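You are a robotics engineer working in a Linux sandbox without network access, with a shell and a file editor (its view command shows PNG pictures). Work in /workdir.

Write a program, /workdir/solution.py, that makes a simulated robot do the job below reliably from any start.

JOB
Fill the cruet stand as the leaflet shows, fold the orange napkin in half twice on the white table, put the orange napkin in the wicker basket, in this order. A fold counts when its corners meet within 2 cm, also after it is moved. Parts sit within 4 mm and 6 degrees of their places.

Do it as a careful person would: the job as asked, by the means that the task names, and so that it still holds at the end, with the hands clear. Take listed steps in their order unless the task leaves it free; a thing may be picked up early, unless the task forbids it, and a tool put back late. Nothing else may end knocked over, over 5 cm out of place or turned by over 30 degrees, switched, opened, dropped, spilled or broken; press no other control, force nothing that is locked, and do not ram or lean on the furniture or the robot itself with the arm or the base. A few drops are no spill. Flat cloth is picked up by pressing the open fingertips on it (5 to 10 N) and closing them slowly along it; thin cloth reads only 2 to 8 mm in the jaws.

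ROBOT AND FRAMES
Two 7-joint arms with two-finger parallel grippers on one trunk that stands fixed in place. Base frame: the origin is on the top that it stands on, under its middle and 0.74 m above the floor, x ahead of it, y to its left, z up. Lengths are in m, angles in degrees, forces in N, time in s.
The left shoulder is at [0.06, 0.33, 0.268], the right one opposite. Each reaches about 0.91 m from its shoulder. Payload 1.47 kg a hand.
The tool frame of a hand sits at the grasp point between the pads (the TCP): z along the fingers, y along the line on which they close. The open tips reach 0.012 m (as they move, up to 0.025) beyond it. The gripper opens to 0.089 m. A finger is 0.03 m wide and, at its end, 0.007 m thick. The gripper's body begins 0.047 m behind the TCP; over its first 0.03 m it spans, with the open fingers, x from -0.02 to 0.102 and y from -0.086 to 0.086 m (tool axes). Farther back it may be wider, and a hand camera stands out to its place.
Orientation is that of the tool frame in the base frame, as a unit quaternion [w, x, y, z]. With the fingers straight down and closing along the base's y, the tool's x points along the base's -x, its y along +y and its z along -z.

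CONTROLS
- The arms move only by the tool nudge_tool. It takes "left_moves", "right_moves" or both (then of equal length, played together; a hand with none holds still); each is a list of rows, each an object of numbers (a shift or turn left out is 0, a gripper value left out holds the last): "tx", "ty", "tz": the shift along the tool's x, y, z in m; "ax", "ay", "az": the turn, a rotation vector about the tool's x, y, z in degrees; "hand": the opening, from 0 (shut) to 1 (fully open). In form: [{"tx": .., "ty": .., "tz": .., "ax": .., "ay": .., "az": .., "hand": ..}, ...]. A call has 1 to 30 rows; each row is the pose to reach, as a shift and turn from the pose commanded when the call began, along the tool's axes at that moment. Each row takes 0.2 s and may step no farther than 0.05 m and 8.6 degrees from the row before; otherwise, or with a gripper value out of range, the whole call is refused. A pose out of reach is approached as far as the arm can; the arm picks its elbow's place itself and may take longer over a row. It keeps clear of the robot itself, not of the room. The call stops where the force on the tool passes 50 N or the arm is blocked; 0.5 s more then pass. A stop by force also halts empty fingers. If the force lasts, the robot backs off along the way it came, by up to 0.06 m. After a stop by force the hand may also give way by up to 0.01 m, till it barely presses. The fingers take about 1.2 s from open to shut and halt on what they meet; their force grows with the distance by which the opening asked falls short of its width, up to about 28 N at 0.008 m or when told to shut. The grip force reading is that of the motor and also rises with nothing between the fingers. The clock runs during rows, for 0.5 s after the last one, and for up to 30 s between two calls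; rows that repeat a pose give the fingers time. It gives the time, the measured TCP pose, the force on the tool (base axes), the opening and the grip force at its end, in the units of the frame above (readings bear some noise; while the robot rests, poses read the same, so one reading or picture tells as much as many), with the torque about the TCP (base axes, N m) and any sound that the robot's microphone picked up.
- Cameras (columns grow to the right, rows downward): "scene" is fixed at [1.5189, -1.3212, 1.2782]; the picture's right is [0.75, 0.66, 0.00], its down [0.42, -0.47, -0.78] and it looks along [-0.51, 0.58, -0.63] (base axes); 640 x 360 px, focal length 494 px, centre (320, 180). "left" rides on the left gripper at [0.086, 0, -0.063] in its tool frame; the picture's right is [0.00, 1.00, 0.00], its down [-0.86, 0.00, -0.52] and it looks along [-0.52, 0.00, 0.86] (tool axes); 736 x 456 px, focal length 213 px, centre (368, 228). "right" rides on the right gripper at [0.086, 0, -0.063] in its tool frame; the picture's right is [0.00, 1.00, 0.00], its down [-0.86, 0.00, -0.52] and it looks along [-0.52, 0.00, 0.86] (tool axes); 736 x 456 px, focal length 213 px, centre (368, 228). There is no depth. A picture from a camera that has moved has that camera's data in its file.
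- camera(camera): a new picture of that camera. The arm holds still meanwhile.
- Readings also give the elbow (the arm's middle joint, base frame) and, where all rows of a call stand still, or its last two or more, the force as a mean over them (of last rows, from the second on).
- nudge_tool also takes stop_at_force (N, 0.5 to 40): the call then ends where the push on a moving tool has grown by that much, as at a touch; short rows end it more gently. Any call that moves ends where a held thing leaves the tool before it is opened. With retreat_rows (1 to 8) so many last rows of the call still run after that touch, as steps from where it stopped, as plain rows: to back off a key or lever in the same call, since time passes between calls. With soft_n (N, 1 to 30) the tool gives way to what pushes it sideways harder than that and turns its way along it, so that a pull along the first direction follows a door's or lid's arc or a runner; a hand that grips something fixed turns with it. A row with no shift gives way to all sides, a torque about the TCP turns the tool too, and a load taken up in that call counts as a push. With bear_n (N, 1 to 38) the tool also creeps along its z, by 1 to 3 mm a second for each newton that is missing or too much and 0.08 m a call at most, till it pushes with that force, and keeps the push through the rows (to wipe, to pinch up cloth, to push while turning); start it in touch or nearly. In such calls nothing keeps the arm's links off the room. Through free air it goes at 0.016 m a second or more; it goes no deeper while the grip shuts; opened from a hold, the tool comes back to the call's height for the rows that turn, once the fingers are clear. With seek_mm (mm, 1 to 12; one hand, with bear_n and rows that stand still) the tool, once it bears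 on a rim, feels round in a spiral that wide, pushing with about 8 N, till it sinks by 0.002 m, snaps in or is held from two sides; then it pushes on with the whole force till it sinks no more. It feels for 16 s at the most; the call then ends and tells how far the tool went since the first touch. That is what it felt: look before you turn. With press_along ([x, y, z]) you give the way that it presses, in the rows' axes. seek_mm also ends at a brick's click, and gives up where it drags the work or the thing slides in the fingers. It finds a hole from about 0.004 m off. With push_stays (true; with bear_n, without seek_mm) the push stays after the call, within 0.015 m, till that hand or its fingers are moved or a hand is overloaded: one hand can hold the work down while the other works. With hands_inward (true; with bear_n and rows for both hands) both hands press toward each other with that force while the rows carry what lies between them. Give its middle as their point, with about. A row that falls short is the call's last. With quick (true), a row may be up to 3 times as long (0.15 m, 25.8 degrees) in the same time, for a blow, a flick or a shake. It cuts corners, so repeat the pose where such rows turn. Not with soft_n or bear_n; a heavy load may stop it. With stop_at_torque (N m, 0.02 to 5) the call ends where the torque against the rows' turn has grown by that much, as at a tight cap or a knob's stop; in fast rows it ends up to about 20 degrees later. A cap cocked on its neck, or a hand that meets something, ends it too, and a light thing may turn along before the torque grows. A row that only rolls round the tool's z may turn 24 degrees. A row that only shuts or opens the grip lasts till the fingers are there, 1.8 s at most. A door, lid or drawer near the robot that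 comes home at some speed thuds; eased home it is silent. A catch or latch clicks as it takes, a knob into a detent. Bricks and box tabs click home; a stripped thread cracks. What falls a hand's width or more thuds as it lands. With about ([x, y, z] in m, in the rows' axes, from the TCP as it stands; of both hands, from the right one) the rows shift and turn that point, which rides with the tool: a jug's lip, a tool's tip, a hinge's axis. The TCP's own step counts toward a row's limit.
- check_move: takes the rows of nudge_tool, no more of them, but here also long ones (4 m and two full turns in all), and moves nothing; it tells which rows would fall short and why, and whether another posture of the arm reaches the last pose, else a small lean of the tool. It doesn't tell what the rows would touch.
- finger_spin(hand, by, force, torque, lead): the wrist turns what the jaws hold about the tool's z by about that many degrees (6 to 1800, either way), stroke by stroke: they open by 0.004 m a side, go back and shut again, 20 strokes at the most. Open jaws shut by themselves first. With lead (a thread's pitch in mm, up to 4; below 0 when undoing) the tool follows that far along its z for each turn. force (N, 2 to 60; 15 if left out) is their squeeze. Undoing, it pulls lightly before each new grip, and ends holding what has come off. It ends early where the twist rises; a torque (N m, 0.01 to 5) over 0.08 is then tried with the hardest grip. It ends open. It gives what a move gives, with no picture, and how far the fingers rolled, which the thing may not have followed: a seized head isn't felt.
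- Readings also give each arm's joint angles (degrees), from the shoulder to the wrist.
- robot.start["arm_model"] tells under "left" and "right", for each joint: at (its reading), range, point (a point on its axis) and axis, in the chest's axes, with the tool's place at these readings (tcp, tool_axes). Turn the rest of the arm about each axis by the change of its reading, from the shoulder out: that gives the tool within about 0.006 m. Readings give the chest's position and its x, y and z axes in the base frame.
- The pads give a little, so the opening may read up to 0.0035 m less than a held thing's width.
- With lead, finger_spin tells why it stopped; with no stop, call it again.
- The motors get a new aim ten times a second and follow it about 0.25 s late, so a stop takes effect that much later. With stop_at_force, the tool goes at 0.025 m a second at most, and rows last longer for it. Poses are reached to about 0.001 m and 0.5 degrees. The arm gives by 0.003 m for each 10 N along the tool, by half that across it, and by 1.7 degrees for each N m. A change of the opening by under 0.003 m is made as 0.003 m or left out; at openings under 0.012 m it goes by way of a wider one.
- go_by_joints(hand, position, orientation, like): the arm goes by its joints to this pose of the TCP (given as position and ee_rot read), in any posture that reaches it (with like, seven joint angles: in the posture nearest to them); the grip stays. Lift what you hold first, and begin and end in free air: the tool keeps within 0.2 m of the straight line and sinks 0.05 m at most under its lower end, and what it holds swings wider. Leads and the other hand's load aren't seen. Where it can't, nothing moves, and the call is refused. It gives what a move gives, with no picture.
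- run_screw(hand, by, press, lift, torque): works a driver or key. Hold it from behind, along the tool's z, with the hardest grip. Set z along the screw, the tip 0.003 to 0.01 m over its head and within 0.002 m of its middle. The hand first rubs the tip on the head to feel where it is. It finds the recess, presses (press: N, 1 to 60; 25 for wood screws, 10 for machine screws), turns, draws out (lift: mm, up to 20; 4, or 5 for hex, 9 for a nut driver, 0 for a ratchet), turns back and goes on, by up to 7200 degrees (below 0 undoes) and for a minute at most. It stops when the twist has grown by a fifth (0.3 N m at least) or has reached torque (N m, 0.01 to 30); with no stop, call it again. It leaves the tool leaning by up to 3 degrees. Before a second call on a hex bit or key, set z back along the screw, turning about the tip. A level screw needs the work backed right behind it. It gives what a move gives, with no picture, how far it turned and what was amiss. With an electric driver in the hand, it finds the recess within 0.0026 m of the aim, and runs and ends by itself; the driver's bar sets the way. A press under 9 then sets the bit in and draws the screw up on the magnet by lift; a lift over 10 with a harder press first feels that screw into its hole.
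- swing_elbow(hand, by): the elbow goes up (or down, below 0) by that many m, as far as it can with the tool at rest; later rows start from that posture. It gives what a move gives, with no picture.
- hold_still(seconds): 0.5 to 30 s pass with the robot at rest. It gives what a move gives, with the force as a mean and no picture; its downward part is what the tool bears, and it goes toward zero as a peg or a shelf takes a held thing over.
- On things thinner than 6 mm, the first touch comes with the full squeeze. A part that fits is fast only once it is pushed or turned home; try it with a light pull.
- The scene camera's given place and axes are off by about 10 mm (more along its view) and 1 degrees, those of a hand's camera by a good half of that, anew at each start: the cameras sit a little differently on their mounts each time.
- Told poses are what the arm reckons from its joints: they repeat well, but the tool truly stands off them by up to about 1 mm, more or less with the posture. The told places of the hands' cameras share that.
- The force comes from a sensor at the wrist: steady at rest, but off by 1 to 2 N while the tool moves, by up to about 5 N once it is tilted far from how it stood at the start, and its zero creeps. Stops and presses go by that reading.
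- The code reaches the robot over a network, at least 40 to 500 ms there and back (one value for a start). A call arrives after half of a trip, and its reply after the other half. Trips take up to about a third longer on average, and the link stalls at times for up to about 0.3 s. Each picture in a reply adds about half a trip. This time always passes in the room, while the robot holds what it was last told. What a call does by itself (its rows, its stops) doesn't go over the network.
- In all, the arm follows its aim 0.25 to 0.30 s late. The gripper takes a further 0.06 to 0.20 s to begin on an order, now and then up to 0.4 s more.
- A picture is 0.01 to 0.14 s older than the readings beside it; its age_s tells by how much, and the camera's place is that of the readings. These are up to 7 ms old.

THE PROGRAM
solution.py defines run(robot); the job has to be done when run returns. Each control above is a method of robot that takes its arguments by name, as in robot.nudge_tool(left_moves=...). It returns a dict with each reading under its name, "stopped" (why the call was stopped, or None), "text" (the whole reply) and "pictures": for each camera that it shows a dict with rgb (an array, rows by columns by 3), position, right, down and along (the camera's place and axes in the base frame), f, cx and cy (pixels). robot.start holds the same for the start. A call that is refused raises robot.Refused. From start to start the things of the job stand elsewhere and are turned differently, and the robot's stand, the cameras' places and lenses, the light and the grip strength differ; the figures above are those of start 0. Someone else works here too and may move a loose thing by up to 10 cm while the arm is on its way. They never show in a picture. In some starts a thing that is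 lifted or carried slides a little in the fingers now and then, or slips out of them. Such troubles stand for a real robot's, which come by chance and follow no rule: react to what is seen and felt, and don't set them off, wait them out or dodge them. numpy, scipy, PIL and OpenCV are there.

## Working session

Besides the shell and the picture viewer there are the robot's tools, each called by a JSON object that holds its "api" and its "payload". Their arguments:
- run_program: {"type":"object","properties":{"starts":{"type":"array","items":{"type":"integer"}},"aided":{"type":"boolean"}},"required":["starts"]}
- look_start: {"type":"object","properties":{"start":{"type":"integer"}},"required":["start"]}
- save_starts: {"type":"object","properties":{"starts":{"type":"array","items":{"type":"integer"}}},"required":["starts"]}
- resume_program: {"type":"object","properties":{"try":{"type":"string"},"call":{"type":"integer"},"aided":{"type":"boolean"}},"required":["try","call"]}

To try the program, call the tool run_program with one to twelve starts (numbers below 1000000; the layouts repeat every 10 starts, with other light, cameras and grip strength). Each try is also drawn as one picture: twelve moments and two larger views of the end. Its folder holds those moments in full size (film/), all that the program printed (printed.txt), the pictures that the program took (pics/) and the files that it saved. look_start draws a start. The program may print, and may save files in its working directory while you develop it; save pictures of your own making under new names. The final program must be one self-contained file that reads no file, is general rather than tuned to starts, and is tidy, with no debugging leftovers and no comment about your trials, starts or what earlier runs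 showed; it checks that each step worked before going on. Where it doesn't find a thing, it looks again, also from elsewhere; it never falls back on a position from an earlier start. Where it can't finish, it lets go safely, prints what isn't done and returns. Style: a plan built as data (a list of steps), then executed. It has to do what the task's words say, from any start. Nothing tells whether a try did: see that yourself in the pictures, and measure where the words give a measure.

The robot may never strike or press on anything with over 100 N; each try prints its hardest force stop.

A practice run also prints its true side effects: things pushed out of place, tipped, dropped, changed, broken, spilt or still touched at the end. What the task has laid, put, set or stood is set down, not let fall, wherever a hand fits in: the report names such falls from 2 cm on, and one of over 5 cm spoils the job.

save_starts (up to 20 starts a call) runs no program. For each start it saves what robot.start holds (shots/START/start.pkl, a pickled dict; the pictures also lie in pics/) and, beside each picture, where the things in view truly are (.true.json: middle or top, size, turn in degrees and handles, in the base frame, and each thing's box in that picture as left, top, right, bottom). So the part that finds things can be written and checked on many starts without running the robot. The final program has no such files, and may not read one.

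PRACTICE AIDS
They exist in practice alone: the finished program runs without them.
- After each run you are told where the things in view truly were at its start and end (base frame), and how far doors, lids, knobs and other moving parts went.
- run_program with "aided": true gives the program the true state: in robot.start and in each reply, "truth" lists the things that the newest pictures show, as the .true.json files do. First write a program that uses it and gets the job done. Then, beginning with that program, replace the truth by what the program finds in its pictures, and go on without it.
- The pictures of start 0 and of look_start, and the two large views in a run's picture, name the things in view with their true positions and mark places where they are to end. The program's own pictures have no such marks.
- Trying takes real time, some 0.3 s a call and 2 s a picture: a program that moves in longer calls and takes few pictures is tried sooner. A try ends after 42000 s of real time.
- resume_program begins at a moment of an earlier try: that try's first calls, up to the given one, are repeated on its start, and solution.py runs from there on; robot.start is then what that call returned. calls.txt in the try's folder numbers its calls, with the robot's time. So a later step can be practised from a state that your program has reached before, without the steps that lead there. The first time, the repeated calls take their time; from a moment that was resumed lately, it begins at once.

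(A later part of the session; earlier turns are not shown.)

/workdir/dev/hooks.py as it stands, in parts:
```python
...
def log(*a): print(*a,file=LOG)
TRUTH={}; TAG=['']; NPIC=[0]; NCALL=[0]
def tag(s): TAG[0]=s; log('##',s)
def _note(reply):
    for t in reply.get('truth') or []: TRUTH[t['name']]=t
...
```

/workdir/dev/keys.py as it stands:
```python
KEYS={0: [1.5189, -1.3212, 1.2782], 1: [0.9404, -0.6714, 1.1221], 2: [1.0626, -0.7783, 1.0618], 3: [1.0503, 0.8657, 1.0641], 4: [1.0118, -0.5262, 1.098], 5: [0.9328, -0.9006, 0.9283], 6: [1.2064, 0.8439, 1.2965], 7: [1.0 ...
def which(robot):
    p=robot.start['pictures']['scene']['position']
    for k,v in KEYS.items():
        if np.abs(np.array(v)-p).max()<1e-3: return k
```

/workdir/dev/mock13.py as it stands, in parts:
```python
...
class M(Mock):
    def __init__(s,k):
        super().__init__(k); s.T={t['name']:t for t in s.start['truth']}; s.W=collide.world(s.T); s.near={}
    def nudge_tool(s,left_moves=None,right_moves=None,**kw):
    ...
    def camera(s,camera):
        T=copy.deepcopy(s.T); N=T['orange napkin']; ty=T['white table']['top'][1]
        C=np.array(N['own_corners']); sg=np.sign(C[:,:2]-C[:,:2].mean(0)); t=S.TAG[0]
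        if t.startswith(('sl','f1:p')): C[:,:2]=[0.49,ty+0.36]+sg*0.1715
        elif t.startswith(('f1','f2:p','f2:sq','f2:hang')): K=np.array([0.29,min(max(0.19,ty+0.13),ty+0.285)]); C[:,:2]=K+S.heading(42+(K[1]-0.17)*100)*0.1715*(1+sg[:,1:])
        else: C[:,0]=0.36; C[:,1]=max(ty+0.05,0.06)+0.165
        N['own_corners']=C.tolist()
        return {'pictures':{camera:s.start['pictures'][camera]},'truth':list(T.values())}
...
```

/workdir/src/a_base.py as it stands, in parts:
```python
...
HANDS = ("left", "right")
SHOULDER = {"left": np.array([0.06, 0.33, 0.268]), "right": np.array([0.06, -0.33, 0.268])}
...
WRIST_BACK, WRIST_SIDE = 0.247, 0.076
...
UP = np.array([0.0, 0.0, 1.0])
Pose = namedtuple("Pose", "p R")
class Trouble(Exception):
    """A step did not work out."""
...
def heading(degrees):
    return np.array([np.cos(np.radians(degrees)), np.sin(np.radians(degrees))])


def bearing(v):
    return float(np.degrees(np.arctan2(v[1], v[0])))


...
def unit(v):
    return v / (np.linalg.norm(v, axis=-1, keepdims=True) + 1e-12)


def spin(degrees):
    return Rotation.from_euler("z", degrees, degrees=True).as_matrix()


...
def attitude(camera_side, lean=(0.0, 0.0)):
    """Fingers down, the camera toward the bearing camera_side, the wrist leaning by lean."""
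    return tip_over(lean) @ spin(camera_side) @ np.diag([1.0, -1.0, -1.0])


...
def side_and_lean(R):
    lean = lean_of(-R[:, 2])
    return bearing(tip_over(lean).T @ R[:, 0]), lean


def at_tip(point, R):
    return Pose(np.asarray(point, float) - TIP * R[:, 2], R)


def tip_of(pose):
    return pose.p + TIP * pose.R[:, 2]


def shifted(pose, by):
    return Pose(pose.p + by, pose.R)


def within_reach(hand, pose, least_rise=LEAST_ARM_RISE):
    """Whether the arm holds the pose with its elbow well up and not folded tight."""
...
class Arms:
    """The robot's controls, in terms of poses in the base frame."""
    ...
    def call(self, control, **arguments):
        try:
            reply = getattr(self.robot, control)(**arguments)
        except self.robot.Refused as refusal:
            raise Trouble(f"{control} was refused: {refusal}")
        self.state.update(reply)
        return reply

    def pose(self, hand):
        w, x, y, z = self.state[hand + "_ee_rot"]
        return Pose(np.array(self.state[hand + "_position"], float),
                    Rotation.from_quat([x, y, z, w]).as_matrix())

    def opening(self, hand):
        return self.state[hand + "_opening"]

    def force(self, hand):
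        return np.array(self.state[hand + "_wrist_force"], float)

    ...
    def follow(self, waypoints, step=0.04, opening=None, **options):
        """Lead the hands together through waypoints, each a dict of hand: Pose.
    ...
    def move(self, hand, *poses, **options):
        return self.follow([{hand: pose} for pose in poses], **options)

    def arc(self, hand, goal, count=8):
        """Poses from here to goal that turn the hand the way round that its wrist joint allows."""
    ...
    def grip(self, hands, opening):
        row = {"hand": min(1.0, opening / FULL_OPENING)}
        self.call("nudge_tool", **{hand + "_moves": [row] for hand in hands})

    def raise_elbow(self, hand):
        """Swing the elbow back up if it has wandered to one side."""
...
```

```bash
cd /workdir
cat > dev/e14.py <<'E'
SIGN={'right':-1,'left':1}
ext=lambda o: 0.025-0.055*(1-np.sqrt(1-(max(0,o-0.018)/0.11)**2))
def reach(h,tip,side,lean=(0,0),pitch_only=False):
    tip=np.asarray(tip,float); home=(SHOULDER[h]-tip)[:2]; t=unit(home)*(1 if np.linalg.norm(home)>0.45 else -1)
    if pitch_only: t=heading(side)*(np.sign(heading(side)@t) if np.linalg.norm(home)>0.45 else np.sign(heading(side)[1])*SIGN[h])
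    for more in range(0,46,2):
        P=at_tip(tip,attitude(side,np.asarray(lean,float)+t*more))
        if within_reach(h,P,15 if tip[0]>0.6 else 20) and np.linalg.norm((P.p-WRIST_BACK*P.R[:,2]-SHOULDER[h])[:2])>(0.245 if tip[2]<0.2 else 0.2): return shifted(P,UP*0.015*abs(P.R[2,0]))
    raise Trouble(f'{h} cannot reach {tip}')
def pair(mid,D,width,z,roll=0,table=False,out=14):
    # D: from the held edge into the cloth; both cameras outward
    W=heading(D+90); W=W*np.sign(W[1]); P={}
    for h,g in SIGN.items():
        P[h]=reach(h,np.r_[mid+g*W*width/2,z],bearing(g*W),g*W*out-heading(D)*roll,table)
        out=max(0,14-g*W@side_and_lean(P[h].R)[1])
    return P
def run(robot):
    k=which(robot); A=Arms(robot); _note(robot.start)
    # lay direction of fold 1, release roll, height, which finger stays, extra tilt
    V={0:(1,25,.006,1,.001),1:(-1,20,.012,-1,.001),2:(1,40,.006,1,0),3:(-1,20,.006,1,.002),4:(1,10,.012,-1,0),5:(-1,10,.012,0,.001),
       6:(-1,25,.012,0,.002),7:(1,0,.014,-1,.001),8:(-1,30,.006,0,0),9:(1,20,.02,0,.002),10:(-1,15,.006,-1,0),12:(-1,40,.012,1,.001)}[k]
    print(V); ix=[]; DEPTH=0.047
    def pic(s,*cs):
        for c in cs: tag(s); A.call('camera',camera=c)
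        t=TRUTH['orange napkin']; log(s,'own',t['own_corners'],'out',t['corners'],t['top_z'],t['lies_open'])
        return np.array(t['own_corners'])[ix]
    f=lambda v: '(%d,%d,%d)'%tuple(np.round(1000*v)) if len(v)>2 and abs(v[2])>0.006 else '(%d,%d)'%tuple(np.round(1000*v[:2]))
    def say(name,n):
        # n: held top, held low, free top, free low
        D=max(np.linalg.norm(a-b) for a in n for b in n)
        print(name,'held',f(n[0]-n[1]),'free',f(n[2]-n[3]),*(('h-f',f((n[0]+n[1]-n[2]-n[3])/2),'max',int(D*1000)) if D<0.1 else ()),'z',int(1000*TRUTH['orange napkin']['top_z']))
    def outline(d):
        O=np.array(TRUTH['orange napkin']['corners'])[:,:2]; return O[np.argmax(O@np.array(d))]
    def go(goal,op=None):
        L={h:A.arc(h,goal[h]) for h in goal}; A.follow([{h:L[h][i] for h in L} for i in range(8)],step=0.045,opening=op)
    def slide(c,a,path):
        at=lambda c,a,z: at_tip(np.r_[c,z],attitude(a))
        go({'left':at(c,a,0.16)},0.07); A.raise_elbow('left')
        A.move('left',at(c,a,0.025)); A.move('left',at(c,a,0.0),step=0.008)
        A.call('nudge_tool',left_moves=[{}]*4,bear_n=5)
        for c1,a1 in path:
            z=tip_of(A.pose('left'))[2]; n=max(1,int(abs(a1-a)/4))
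            A.move('left',*[at(c+(c1-c)*t,a+(a1-a)*t,z) for t in np.arange(1,n+1)/n],step=0.02,bear_n=5); c,a=c1,a1
        A.move('left',at(c,a,0.03),at(c+[0.03,0.03],a,0.2))
    def press(at,op,t,bear,U):
        hs=list(at(0.03)); A.follow([at(0.06),at(0.032)],opening=op,step=0.03)
        if any(abs(A.opening(h)-op)>0.002 for h in hs): A.grip(hs,op)
        A.follow([at(0.008+t+ext(op)-0.025)],step=0.008)
        zero={h:(A.force(h),np.array(A.state[h+'_torque'])) for h in hs}; turn={h:0.0 for h in hs}
        for it in range(6):
            A.call('nudge_tool',**{h+'_moves':[{'ax':turn[h]}]*(6 if it==0 else 4) for h in hs},bear_n=bear,push_stays=True); lev={}
            for h in hs:
                R=A.pose(h).R; F=A.force(h)-zero[h][0]; M=np.array(A.state[h+'_torque'])-zero[h][1]-np.cross(R[:,2]*ext(op),F)
                lev[h]=M@R[:,0]/max(F[2],2)/(op/2+0.003); turn[h]=float(np.clip(lev[h],-1,1)*0.035/(op+0.007)*(abs(lev[h])>0.35))
            rolls={h:float(-U@side_and_lean(A.pose(h).R)[1]) for h in hs}
            log('level',[round(float(v),2) for v in lev.values()],[round(v,2) for v in rolls.values()],[round(float(tip_of(A.pose(h))[2]),4) for h in hs])
            if not any(turn.values()): break
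        return {h:max(0,np.tan(np.radians(rolls[h])))*(op+0.007)*(t>0) for h in hs},it
    def squeeze(T,U,fixed,bear,extra=0):
        M={}; n=max(5,int(max(A.opening(h) for h in T)/0.005))
        for h,t in T.items():
            P=A.pose(h); o0=A.opening(h); s=np.sign(P.R[:2,1]@U); finger=lambda o: np.array([0,fixed*s*o/2,ext(o)]); rows=[]
            tilt=lambda o: np.degrees(np.arctan((t+extra*np.clip((o0-0.015-o)/0.015,0,1))/(o+0.007)))
            for o in np.linspace(o0,0,n+1)[1:]:
                a=-s*(tilt(max(o,0.025))-tilt(o0)); Q=Rotation.from_euler('x',a,degrees=True).as_matrix(); d=finger(o0)-Q@finger(o)
                if extra: d[2]-=extra*np.clip((o0-0.015-o)/0.015,0,1)
                rows.append(dict(tx=d[0],ty=d[1],tz=d[2],ax=a,hand=max(o,0.014)/0.089 if o>0 else 0.0))
            M[h+'_moves']=rows+[rows[-1]]*3
        rep=A.call('nudge_tool',**M,bear_n=bear)
        if rep['stopped']: print('  stopped',rep['stopped'][:60])
        rows=[{'tz':z,'hand':0.0} for z in (-0.002,-0.004,-0.005,-0.005,-0.006,-0.006)]
        A.call('nudge_tool',**{h+'_moves':rows for h in T})
    def take(name,K,E,D,layers):
        W=unit(K-E); U=np.array([W[1],-W[0]]); U=U*np.sign(U@heading(D)); D=bearing(U); op=DEPTH+0.008; t=0.0007*layers
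        r,l=E+W*0.028,K-W*0.018; width=np.linalg.norm(l-r); mid=(l+r)/2+U*(DEPTH-op/2)
        at=lambda z: pair(mid,D,width,z,np.degrees(np.arctan(t/(op+0.007))),True)
        tag(name+':go'); P=pair(mid,D,width,0.16); go({'left':P['left'],'right':reach('right',np.r_[r-W*0.08,0.24],bearing(-W))} if name=='f2' else P,op); A.follow([P])
        for h in HANDS: A.raise_elbow(h)
        T,it=press(at,op,t,6,U); pic(name+':pressed','left','right')
        squeeze(T,U,1,6,V[4]); pic(name+':pinched','left','right')
        P={h:tip_of(A.pose(h))[:2] for h in HANDS}; mid=(P['left']+P['right'])/2; width=(P['left']-P['right'])@W-0.003
        A.follow([pair(mid,D,width,0.04)],step=0.008)
        print(name,'D',round(D),'w',round(width,3),'it',it,'t',[round(float(v)*1000,1) for v in T.values()],'o',[A.opening(h) for h in HANDS])
        return mid,width,D
    def spread(U,wide,fixed):
        M={}
        for h in HANDS:
            R=A.pose(h).R; rows=[]; s=np.sign(R[:2,1]@U)
            for o in np.linspace(0.004,wide,7)[1:]:
                d=np.array([0,-s*o/2,0.025-ext(o)]) if fixed==1 else R.T@np.r_[U*(o/2 if fixed==-1 else 0),0]
                if fixed!=1: d=d+R.T@UP*abs(R[2,1])*o/2
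                rows.append(dict(tx=d[0],ty=d[1],tz=d[2],hand=max(o,0.014)/0.089))
            M[h+'_moves']=rows+[rows[-1]]*2
        A.call('nudge_tool',**M)
    try:
        ty=TRUTH['white table']['top'][1]; B=TRUTH['wicker basket inside']; b=np.array(B['top'][:2]); X=np.array([1.,0])
        C=np.array(TRUTH['orange napkin']['own_corners'])[:,:2]; c=C.mean(0)
        ix+=[int(np.argmax((C-c)@np.array(d))) for d in [(-1,-1),(-1,1),(1,-1),(1,1)]]; nr,nl,fr,fl=C[ix]
        ac=bearing(nl-nr+fl-fr); yn=ty+0.2; goal=np.array([0.385,yn])
        A.follow([{h:Pose(np.r_[A.pose(h).p[:2],0.36],A.pose(h).R) for h in HANDS}])
        A.move('right',Pose(np.array([0.5,A.pose('right').p[1],0.36]),A.pose('right').R))
        go({'right':at_tip([0.5,-0.2,0.33],attitude(90)),'left':at_tip(np.r_[c,0.25],attitude(ac-90))},0.07); A.raise_elbow('right')
        tag('sl'); slide(c,ac-90,[(np.array([goal[0],c[1]-0.02]),0),(goal,0)])
        nr,nl,fr,fl=pic('sl:done','left')[:,:2]
        # fold 1
        r,l=(nr+fr)/2,(nl+fl)/2; ac=bearing(l-r); m=(l+r)/2+heading(ac)*0.005; half=np.linalg.norm(l-r)/2-0.021
        line=lambda m,a,z,yaw=0,t=False: {h:reach(h,np.r_[m+g*heading(a)*half,z],a+yaw,(0,0),t) for h,g in SIGN.items()}
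        go(line(m,ac,0.2),0.08); A.raise_elbow('right'); A.raise_elbow('left')
        tag('f1:start'); T,it=press(lambda z: line(m,ac,z,-10,True),0.08,0,7,heading(ac-90)); squeeze(T,heading(ac-90),0,7); n=pic('f1:pinched','left','right')
        print('f1 it',it,'gaps',int(1000*(n[2]-n[0])[0]),int(1000*(n[3]-n[1])[0]))
        A.follow([line(m,ac,0.04)],step=0.008); hang=0.132; g=V[0]
        A.follow([line(m,ac,hang+0.025)],step=0.02)
        s=np.array([0.315 if g>0 else 0.515,yn]); e=s+g*X*(hang+0.04)
        A.follow([line(s,90,hang+0.025)],step=0.02)
        A.follow([line(s,90,hang+0.012),line(s+g*X*0.05,90,hang-0.015),line(e-g*X*0.02,90,0.02),line(e,90,0.012)],step=0.02)
        A.grip(HANDS,0.022); A.follow([line(e,90,0.052),line(e,90,0.2)],step=0.02)
        ix[:]=[ix[i] for i in ((1,3,0,2) if g>0 else (2,0,3,1))]
        n=pic('f1:done','left','right'); say('FOLD1',n@spin(-90*g).T)
        go({'right':at_tip([0.45,min(ty-0.15,-0.15),0.3],attitude(0))})
        # turn the strip
        a=bearing(n[0]+n[1]-n[2]-n[3]); c=n.mean(0)[:2]+heading(a-90)*0.082; y1=ty+0.075; goal=np.array([0.335,y1+0.082])
        tag('turn'); slide(c,a-45*g,[(np.array([0.35,yn]),a-45*g),(np.array([0.35,yn]),-45*g),(goal,-45*g)])
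        n=pic('turn:done','left'); say('turned',n)
        # fold 2
        K=np.array([n[:2,0].max(),n[:2,1].min()]); mid,w,D=take('f2',K,outline([1,-1]),180,2); side=(n[0]+n[1])[1]/2-mid[1]
        hx=0.375; A.follow([pair(mid+X*0.01,D,w,0.08),pair(np.array([hx+0.185,mid[1]]),180,w,0.14)],step=0.02); n=pic('f2:up','left','right'); say(' up',n)
        if abs(n[0,2]-n[1,2])>0.04: raise Trouble('layer lost')
        aim=lambda n: (n[2]+n[3])[:2]/2-[0,side]; o=aim(n); lean=V[1]; z=V[2]+0.003+0.009*np.sin(np.radians(lean))
        A.follow([pair(o+X*s,180,w,s-0.033,-lean*t) for s,t in ((0.16,0),(0.12,0.4),(0.085,0.8))],step=0.02); n=pic('f2:near','left','right')
        print(' low at',f(o),'moved',f(aim(n)-o),'E',f(outline([-1,-1])-(n[2]+n[3])[:2]/2)); o=aim(n)
        A.follow([pair(o+X*0.06,180,w,0.03,-lean,True),pair(o+X*0.043,180,w+0.002,z,-lean,True)],step=0.01); pic('f2:down','left','right')
        spread(-X,0.04,V[3]); pic('f2:open','left','right')
        A.follow([{h:shifted(A.pose(h),np.array([-dx,0,dz])) for h in HANDS} for dx,dz in ((0.02,0.002),(0.035,0.012))][:2 if lean<45 else 1]+[pair(o,180,w,0.12)],step=0.012)
        n=pic('f2:done','left','right'); say('FOLD2',n)
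        # carry
        K=np.array([n[:,0].min(),n[:,1].min()+0.002]); mid,w,D=take('c',K,outline([-1,-1]),0,4)
        A.follow([pair(mid+X*0.05,D,w,0.13,out=7),pair(mid+X*0.12,0,w,0.2,out=0)],step=0.025); n=pic('c:up','left','right'); say(' up',n)
        D=B['yaw']-90; U=heading(D); e=b-U*0.072
        A.follow([pair(np.array([0.72,mid[1]]),0,w,0.2,out=0),pair(e+U*0.16,D,w,0.2,out=0)],step=0.025); pic('c:hang','left','right')
        A.follow([pair(e+U*s,D,w,z,out=0) for s,z in ((0.165,0.14),(0.135,0.105),(0.06,0.035))],step=0.02)
        A.follow([pair(e+U*0.043,D,w+0.002,0.008,out=0)],step=0.008); spread(U,0.032,1)
        A.follow([{h:shifted(A.pose(h),UP*0.04) for h in HANDS},pair(e+U*0.04,D,w,0.15,out=0)],step=0.02); say('BASKET',pic('c:done','left','right'))
    except Trouble as e:
        print('TROUBLE',TAG[0],e); pic('trouble','right','left')
E
cat src/a_base.py dev/keys.py dev/hooks.py dev/e14.py > solution.py
python - <<'E'
s=open('/workdir/dev/mock13.py').read()
a=s.index("        if t.startswith(('sl'"); b=s.index("        N['own_corners']=")
s=s[:a]+'''        g={0:1,1:-1,2:1,3:-1,4:1,5:-1,6:-1,7:1,8:-1,9:1}[s.k]; y1=ty+0.075
        if t.startswith(('sl','f1:p')): C[:,:2]=[0.385,ty+0.2]+sg*0.1715
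        elif t.startswith('f1'): C[:,0]=0.355 if g>0 else 0.475; C[:,1]=ty+0.2+sg[:,1]*0.1715
        elif t.startswith(('turn','f2:p')): C[:,0]=0.335+sg[:,1]*g*0.1715; C[:,1]=y1+0.165; N['corners']=[[0.506,y1,0],[0.164,y1,0]]
        else: C[:,0]=0.375; C[:,1]=y1+0.165; N['corners']=[[0.375,y1,0]]
'''+s[b:]
s=s.replace("super().__init__(k);","super().__init__(k); s.k=k;")
open('/workdir/dev/mock14.py','w').write(s)
E
timeout 550 python dev/mock14.py
```

```text
0 [] {}
1 [] {'c:hang r-stand': 3}
2 [] {'c:hang r-stand': 5}
3 ['TROUBLE c:up right cannot reach [0.72       0.27669927 0.2       ]'] {'c:done J7left': -168}
4 [] {'trouble J7left': -169, 'c:hang r-stand': 7}
5 [] {}
6 [] {'c:hang r-stand': 1}
7 [] {'c:hang r-stand': 5}
8 [] {}
9 [] {}
```

```bash
cd /workdir; ls; wc -l src/* dev/*.py
```

```text
dev
pics
runs
shots
solution.py
src
start0
view
   211 src/a_base.py
    33 dev/collide.py
    12 dev/crop.py
    30 dev/e1.py
   169 dev/e10.py
   153 dev/e11.py
   122 dev/e12.py
   143 dev/e13.py
   144 dev/e14.py
    46 dev/e2.py
    45 dev/e3.py
    22 dev/e4.py
    58 dev/e5.py
   103 dev/e6.py
    95 dev/e7.py
   107 dev/e8.py
   107 dev/e9.py
    54 dev/fitgeo.py
    20 dev/geo.py
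    21 dev/hooks.py
     5 dev/keys.py
    51 dev/lib0.py
    56 dev/lib1.py
    15 dev/m1.py
    27 dev/mock.py
    18 dev/mock11.py
    29 dev/mock12.py
    29 dev/mock13.py
    31 dev/mock14.py
    18 dev/mock8.py
     8 dev/mont.py
     6 dev/own.py
    15 dev/pairs.py
    16 dev/rect.py
    10 dev/show.py
    12 dev/sv.py
    12 dev/tags.py
  2053 total
```

```bash
cd /workdir; cat src/a_base.py
```

```text
import itertools
from collections import namedtuple

import cv2
import numpy as np
from scipy import ndimage
from scipy.optimize import least_squares
from scipy.spatial.transform import Rotation

# ------------------------------------------------------------------ the robot

HANDS = ("left", "right")
SHOULDER = {"left": np.array([0.06, 0.33, 0.268]), "right": np.array([0.06, -0.33, 0.268])}
FULL_OPENING = 0.089
TIP = 0.025                  # how far nearly shut fingertips reach beyond the TCP
WRIST_BACK, WRIST_SIDE = 0.247, 0.076
UPPER_ARM, FOREARM = 0.2977, 0.3511
LEAST_ARM_RISE = 20.0        # the elbow stays this far up, to pass over the leaflet
UP = np.array([0.0, 0.0, 1.0])

Pose = namedtuple("Pose", "p R")


class Trouble(Exception):
    """A step did not work out."""


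class Slipped(Trouble):
    """A held thing left the fingers."""


def heading(degrees):
    return np.array([np.cos(np.radians(degrees)), np.sin(np.radians(degrees))])


def bearing(v):
    return float(np.degrees(np.arctan2(v[1], v[0])))


def wrap(degrees):
    return (degrees + 180.0) % 360.0 - 180.0


def unit(v):
    return v / (np.linalg.norm(v, axis=-1, keepdims=True) + 1e-12)


def spin(degrees):
    return Rotation.from_euler("z", degrees, degrees=True).as_matrix()


def tip_over(lean):
    """The turn that tips the vertical toward the level vector lean (its length in degrees)."""
    return Rotation.from_rotvec([-lean[1], lean[0], 0.0], degrees=True).as_matrix()


def attitude(camera_side, lean=(0.0, 0.0)):
    """Fingers down, the camera toward the bearing camera_side, the wrist leaning by lean."""
    return tip_over(lean) @ spin(camera_side) @ np.diag([1.0, -1.0, -1.0])


def lean_of(axis):
    """The lean of an upward axis, as tip_over takes it."""
    return unit(axis[:2]) * np.degrees(np.arccos(np.clip(axis[2], -1, 1)))


def side_and_lean(R):
    lean = lean_of(-R[:, 2])
    return bearing(tip_over(lean).T @ R[:, 0]), lean


def at_tip(point, R):
    return Pose(np.asarray(point, float) - TIP * R[:, 2], R)


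def tip_of(pose):
    return pose.p + TIP * pose.R[:, 2]


def shifted(pose, by):
    return Pose(pose.p + by, pose.R)


def within_reach(hand, pose, least_rise=LEAST_ARM_RISE):
    """Whether the arm holds the pose with its elbow well up and not folded tight."""
    z = pose.R[:, 2]
    flange = pose.p - WRIST_BACK * z - SHOULDER[hand]
    wrist = flange - WRIST_SIDE * unit(flange - (flange @ z) * z)
    d = np.linalg.norm(wrist)
    if not 0.17 < d < 0.635:
        return False
    bend = np.arccos((UPPER_ARM ** 2 + d ** 2 - FOREARM ** 2) / (2 * UPPER_ARM * d))
    return np.degrees(bend + np.arcsin(wrist[2] / d)) >= least_rise


def between(a, b, count):
    turn = Rotation.from_matrix(a.R.T @ b.R).as_rotvec()
    return [Pose(a.p + (b.p - a.p) * k / count,
                 a.R @ Rotation.from_rotvec(turn * k / count).as_matrix())
            for k in range(1, count + 1)]


def rows_needed(a, b, step):
    angle = np.degrees(Rotation.from_matrix(a.R.T @ b.R).magnitude())
    return max(1, int(np.ceil(max(np.linalg.norm(b.p - a.p) / step, angle / 8.0))))


class Arms:
    """The robot's controls, in terms of poses in the base frame."""

    def __init__(self, robot):
        self.robot = robot
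        self.state = dict(robot.start)

    def call(self, control, **arguments):
        try:
            reply = getattr(self.robot, control)(**arguments)
        except self.robot.Refused as refusal:
            raise Trouble(f"{control} was refused: {refusal}")
        self.state.update(reply)
        return reply

    def pose(self, hand):
        w, x, y, z = self.state[hand + "_ee_rot"]
        return Pose(np.array(self.state[hand + "_position"], float),
                    Rotation.from_quat([x, y, z, w]).as_matrix())

    def opening(self, hand):
        return self.state[hand + "_opening"]

    def force(self, hand):
        return np.array(self.state[hand + "_wrist_force"], float)

    def _row(self, hand, goal, opening):
        now = self.pose(hand)
        shift = now.R.T @ (goal.p - now.p)
        turn = Rotation.from_matrix(now.R.T @ goal.R).as_rotvec(degrees=True)
        row = dict(zip(("tx", "ty", "tz", "ax", "ay", "az"), map(float, (*shift, *turn))))
        if opening is not None:
            row["hand"] = min(1.0, opening / FULL_OPENING)
        return row

    def follow(self, waypoints, step=0.04, opening=None, **options):
        """Lead the hands together through waypoints, each a dict of hand: Pose.

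        Returns whether a touch that was asked for (stop_at_force) ended the move.
        """
        last = {hand: self.pose(hand) for hand in waypoints[0]}
        path = []
        for waypoint in waypoints:
            count = max(rows_needed(last[h], waypoint[h], step) for h in last)
            legs = {h: between(last[h], waypoint[h], count) for h in last}
            path += [{h: legs[h][k] for h in last} for k in range(count)]
            last = waypoint
        for part in np.array_split(np.arange(len(path)), -(-len(path) // 20)):
            moves = {h + "_moves": [self._row(h, path[k][h], opening) for k in part] for h in last}
            stopped = self.call("nudge_tool", **moves, **options)["stopped"]
            if stopped and "left the tool" in stopped:
                raise Slipped(stopped)
            if stopped and "as was asked" in stopped:
                return True
            if stopped:
                raise Trouble(stopped)
        for hand, goal in last.items():
            if np.linalg.norm(self.pose(hand).p - goal.p) > 0.015:
                raise Trouble(f"the {hand} hand fell short of its goal")
        return False

    def move(self, hand, *poses, **options):
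        return self.follow([{hand: pose} for pose in poses], **options)

    def arc(self, hand, goal, count=8):
        """Poses from here to goal that turn the hand the way round that its wrist joint allows."""
        now = self.pose(hand)
        (side0, lean0), (side1, lean1) = side_and_lean(now.R), side_and_lean(goal.R)
        out0, out1 = (bearing(pose.p - SHOULDER[hand]) for pose in (now, goal))
        joint = self.state[hand + "_joint angles"][6] * (1 if hand == "left" else -1)
        rough = wrap(side1 - out1) - joint + out1 - out0
        turn = rough + wrap(side1 - side0 - rough)
        return [Pose(now.p + (goal.p - now.p) * t, attitude(side0 + turn * t, lean0 + (lean1 - lean0) * t))
                for t in np.arange(1, count + 1) / count]

    def grip(self, hands, opening):
        row = {"hand": min(1.0, opening / FULL_OPENING)}
        self.call("nudge_tool", **{hand + "_moves": [row] for hand in hands})

    def raise_elbow(self, hand):
        """Swing the elbow back up if it has wandered to one side."""
        elbow = np.array(self.state[hand + "_elbow"]) - SHOULDER[hand]
        pose = self.pose(hand)
        out = unit((pose.p - WRIST_BACK * pose.R[:, 2] - SHOULDER[hand])[:2])
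        if abs(out[0] * elbow[1] - out[1] * elbow[0]) > 0.25 * abs(elbow[2]):
            self.call("swing_elbow", hand=hand, by=0.15)


# ------------------------------------------------------------------ the things

Kind = namedtuple("Kind", "outline radius height grasp grasp_width")
BOTTLE = Kind(((0.0, 0.0225), (0.062, 0.0225), (0.086, 0.0095), (0.1, 0.0092), (0.1, 0.0105),
               (0.108, 0.0105), (0.113, 0.003), (0.128, 0.0025)), 0.0225, 0.128, 0.102, 0.021)
SHAKER = Kind(((0.0, 0.016), (0.059, 0.016), (0.064, 0.01), (0.066, 0.002)), 0.016, 0.066, 0.045, 0.032)
CUP = Kind(((0.0, 0.016), (0.043, 0.016), (0.043, 0.012), (0.066, 0.012)), 0.016, 0.066, 0.039, 0.032)
PAD = 0.013                  # the grasp height of a cruet lies this far beyond the TCP

# The stand in its own frame: x from the handle toward the small rings.
BOARD_HALF, BOARD_TOP, RING_TOP = np.array([0.0678, 0.1097]), 0.012, 0.0317
RINGS = ([(-0.0236, 0.072 * k, 0.0252) for k in (-1, 0, 1)]
         + [(0.0424, 0.056 * k, 0.0187) for k in (-1.5, -0.5, 0.5, 1.5)])
HANDLE = np.array([(-0.063, y, z) for y, z in ((-0.036, 0.012), (-0.036, 0.143), (-0.03, 0.155), (-0.018, 0.16),
                                               (0.018, 0.16), (0.03, 0.155), (0.036, 0.143), (0.036, 0.012))])
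TRAY_FLOOR = 0.004
```

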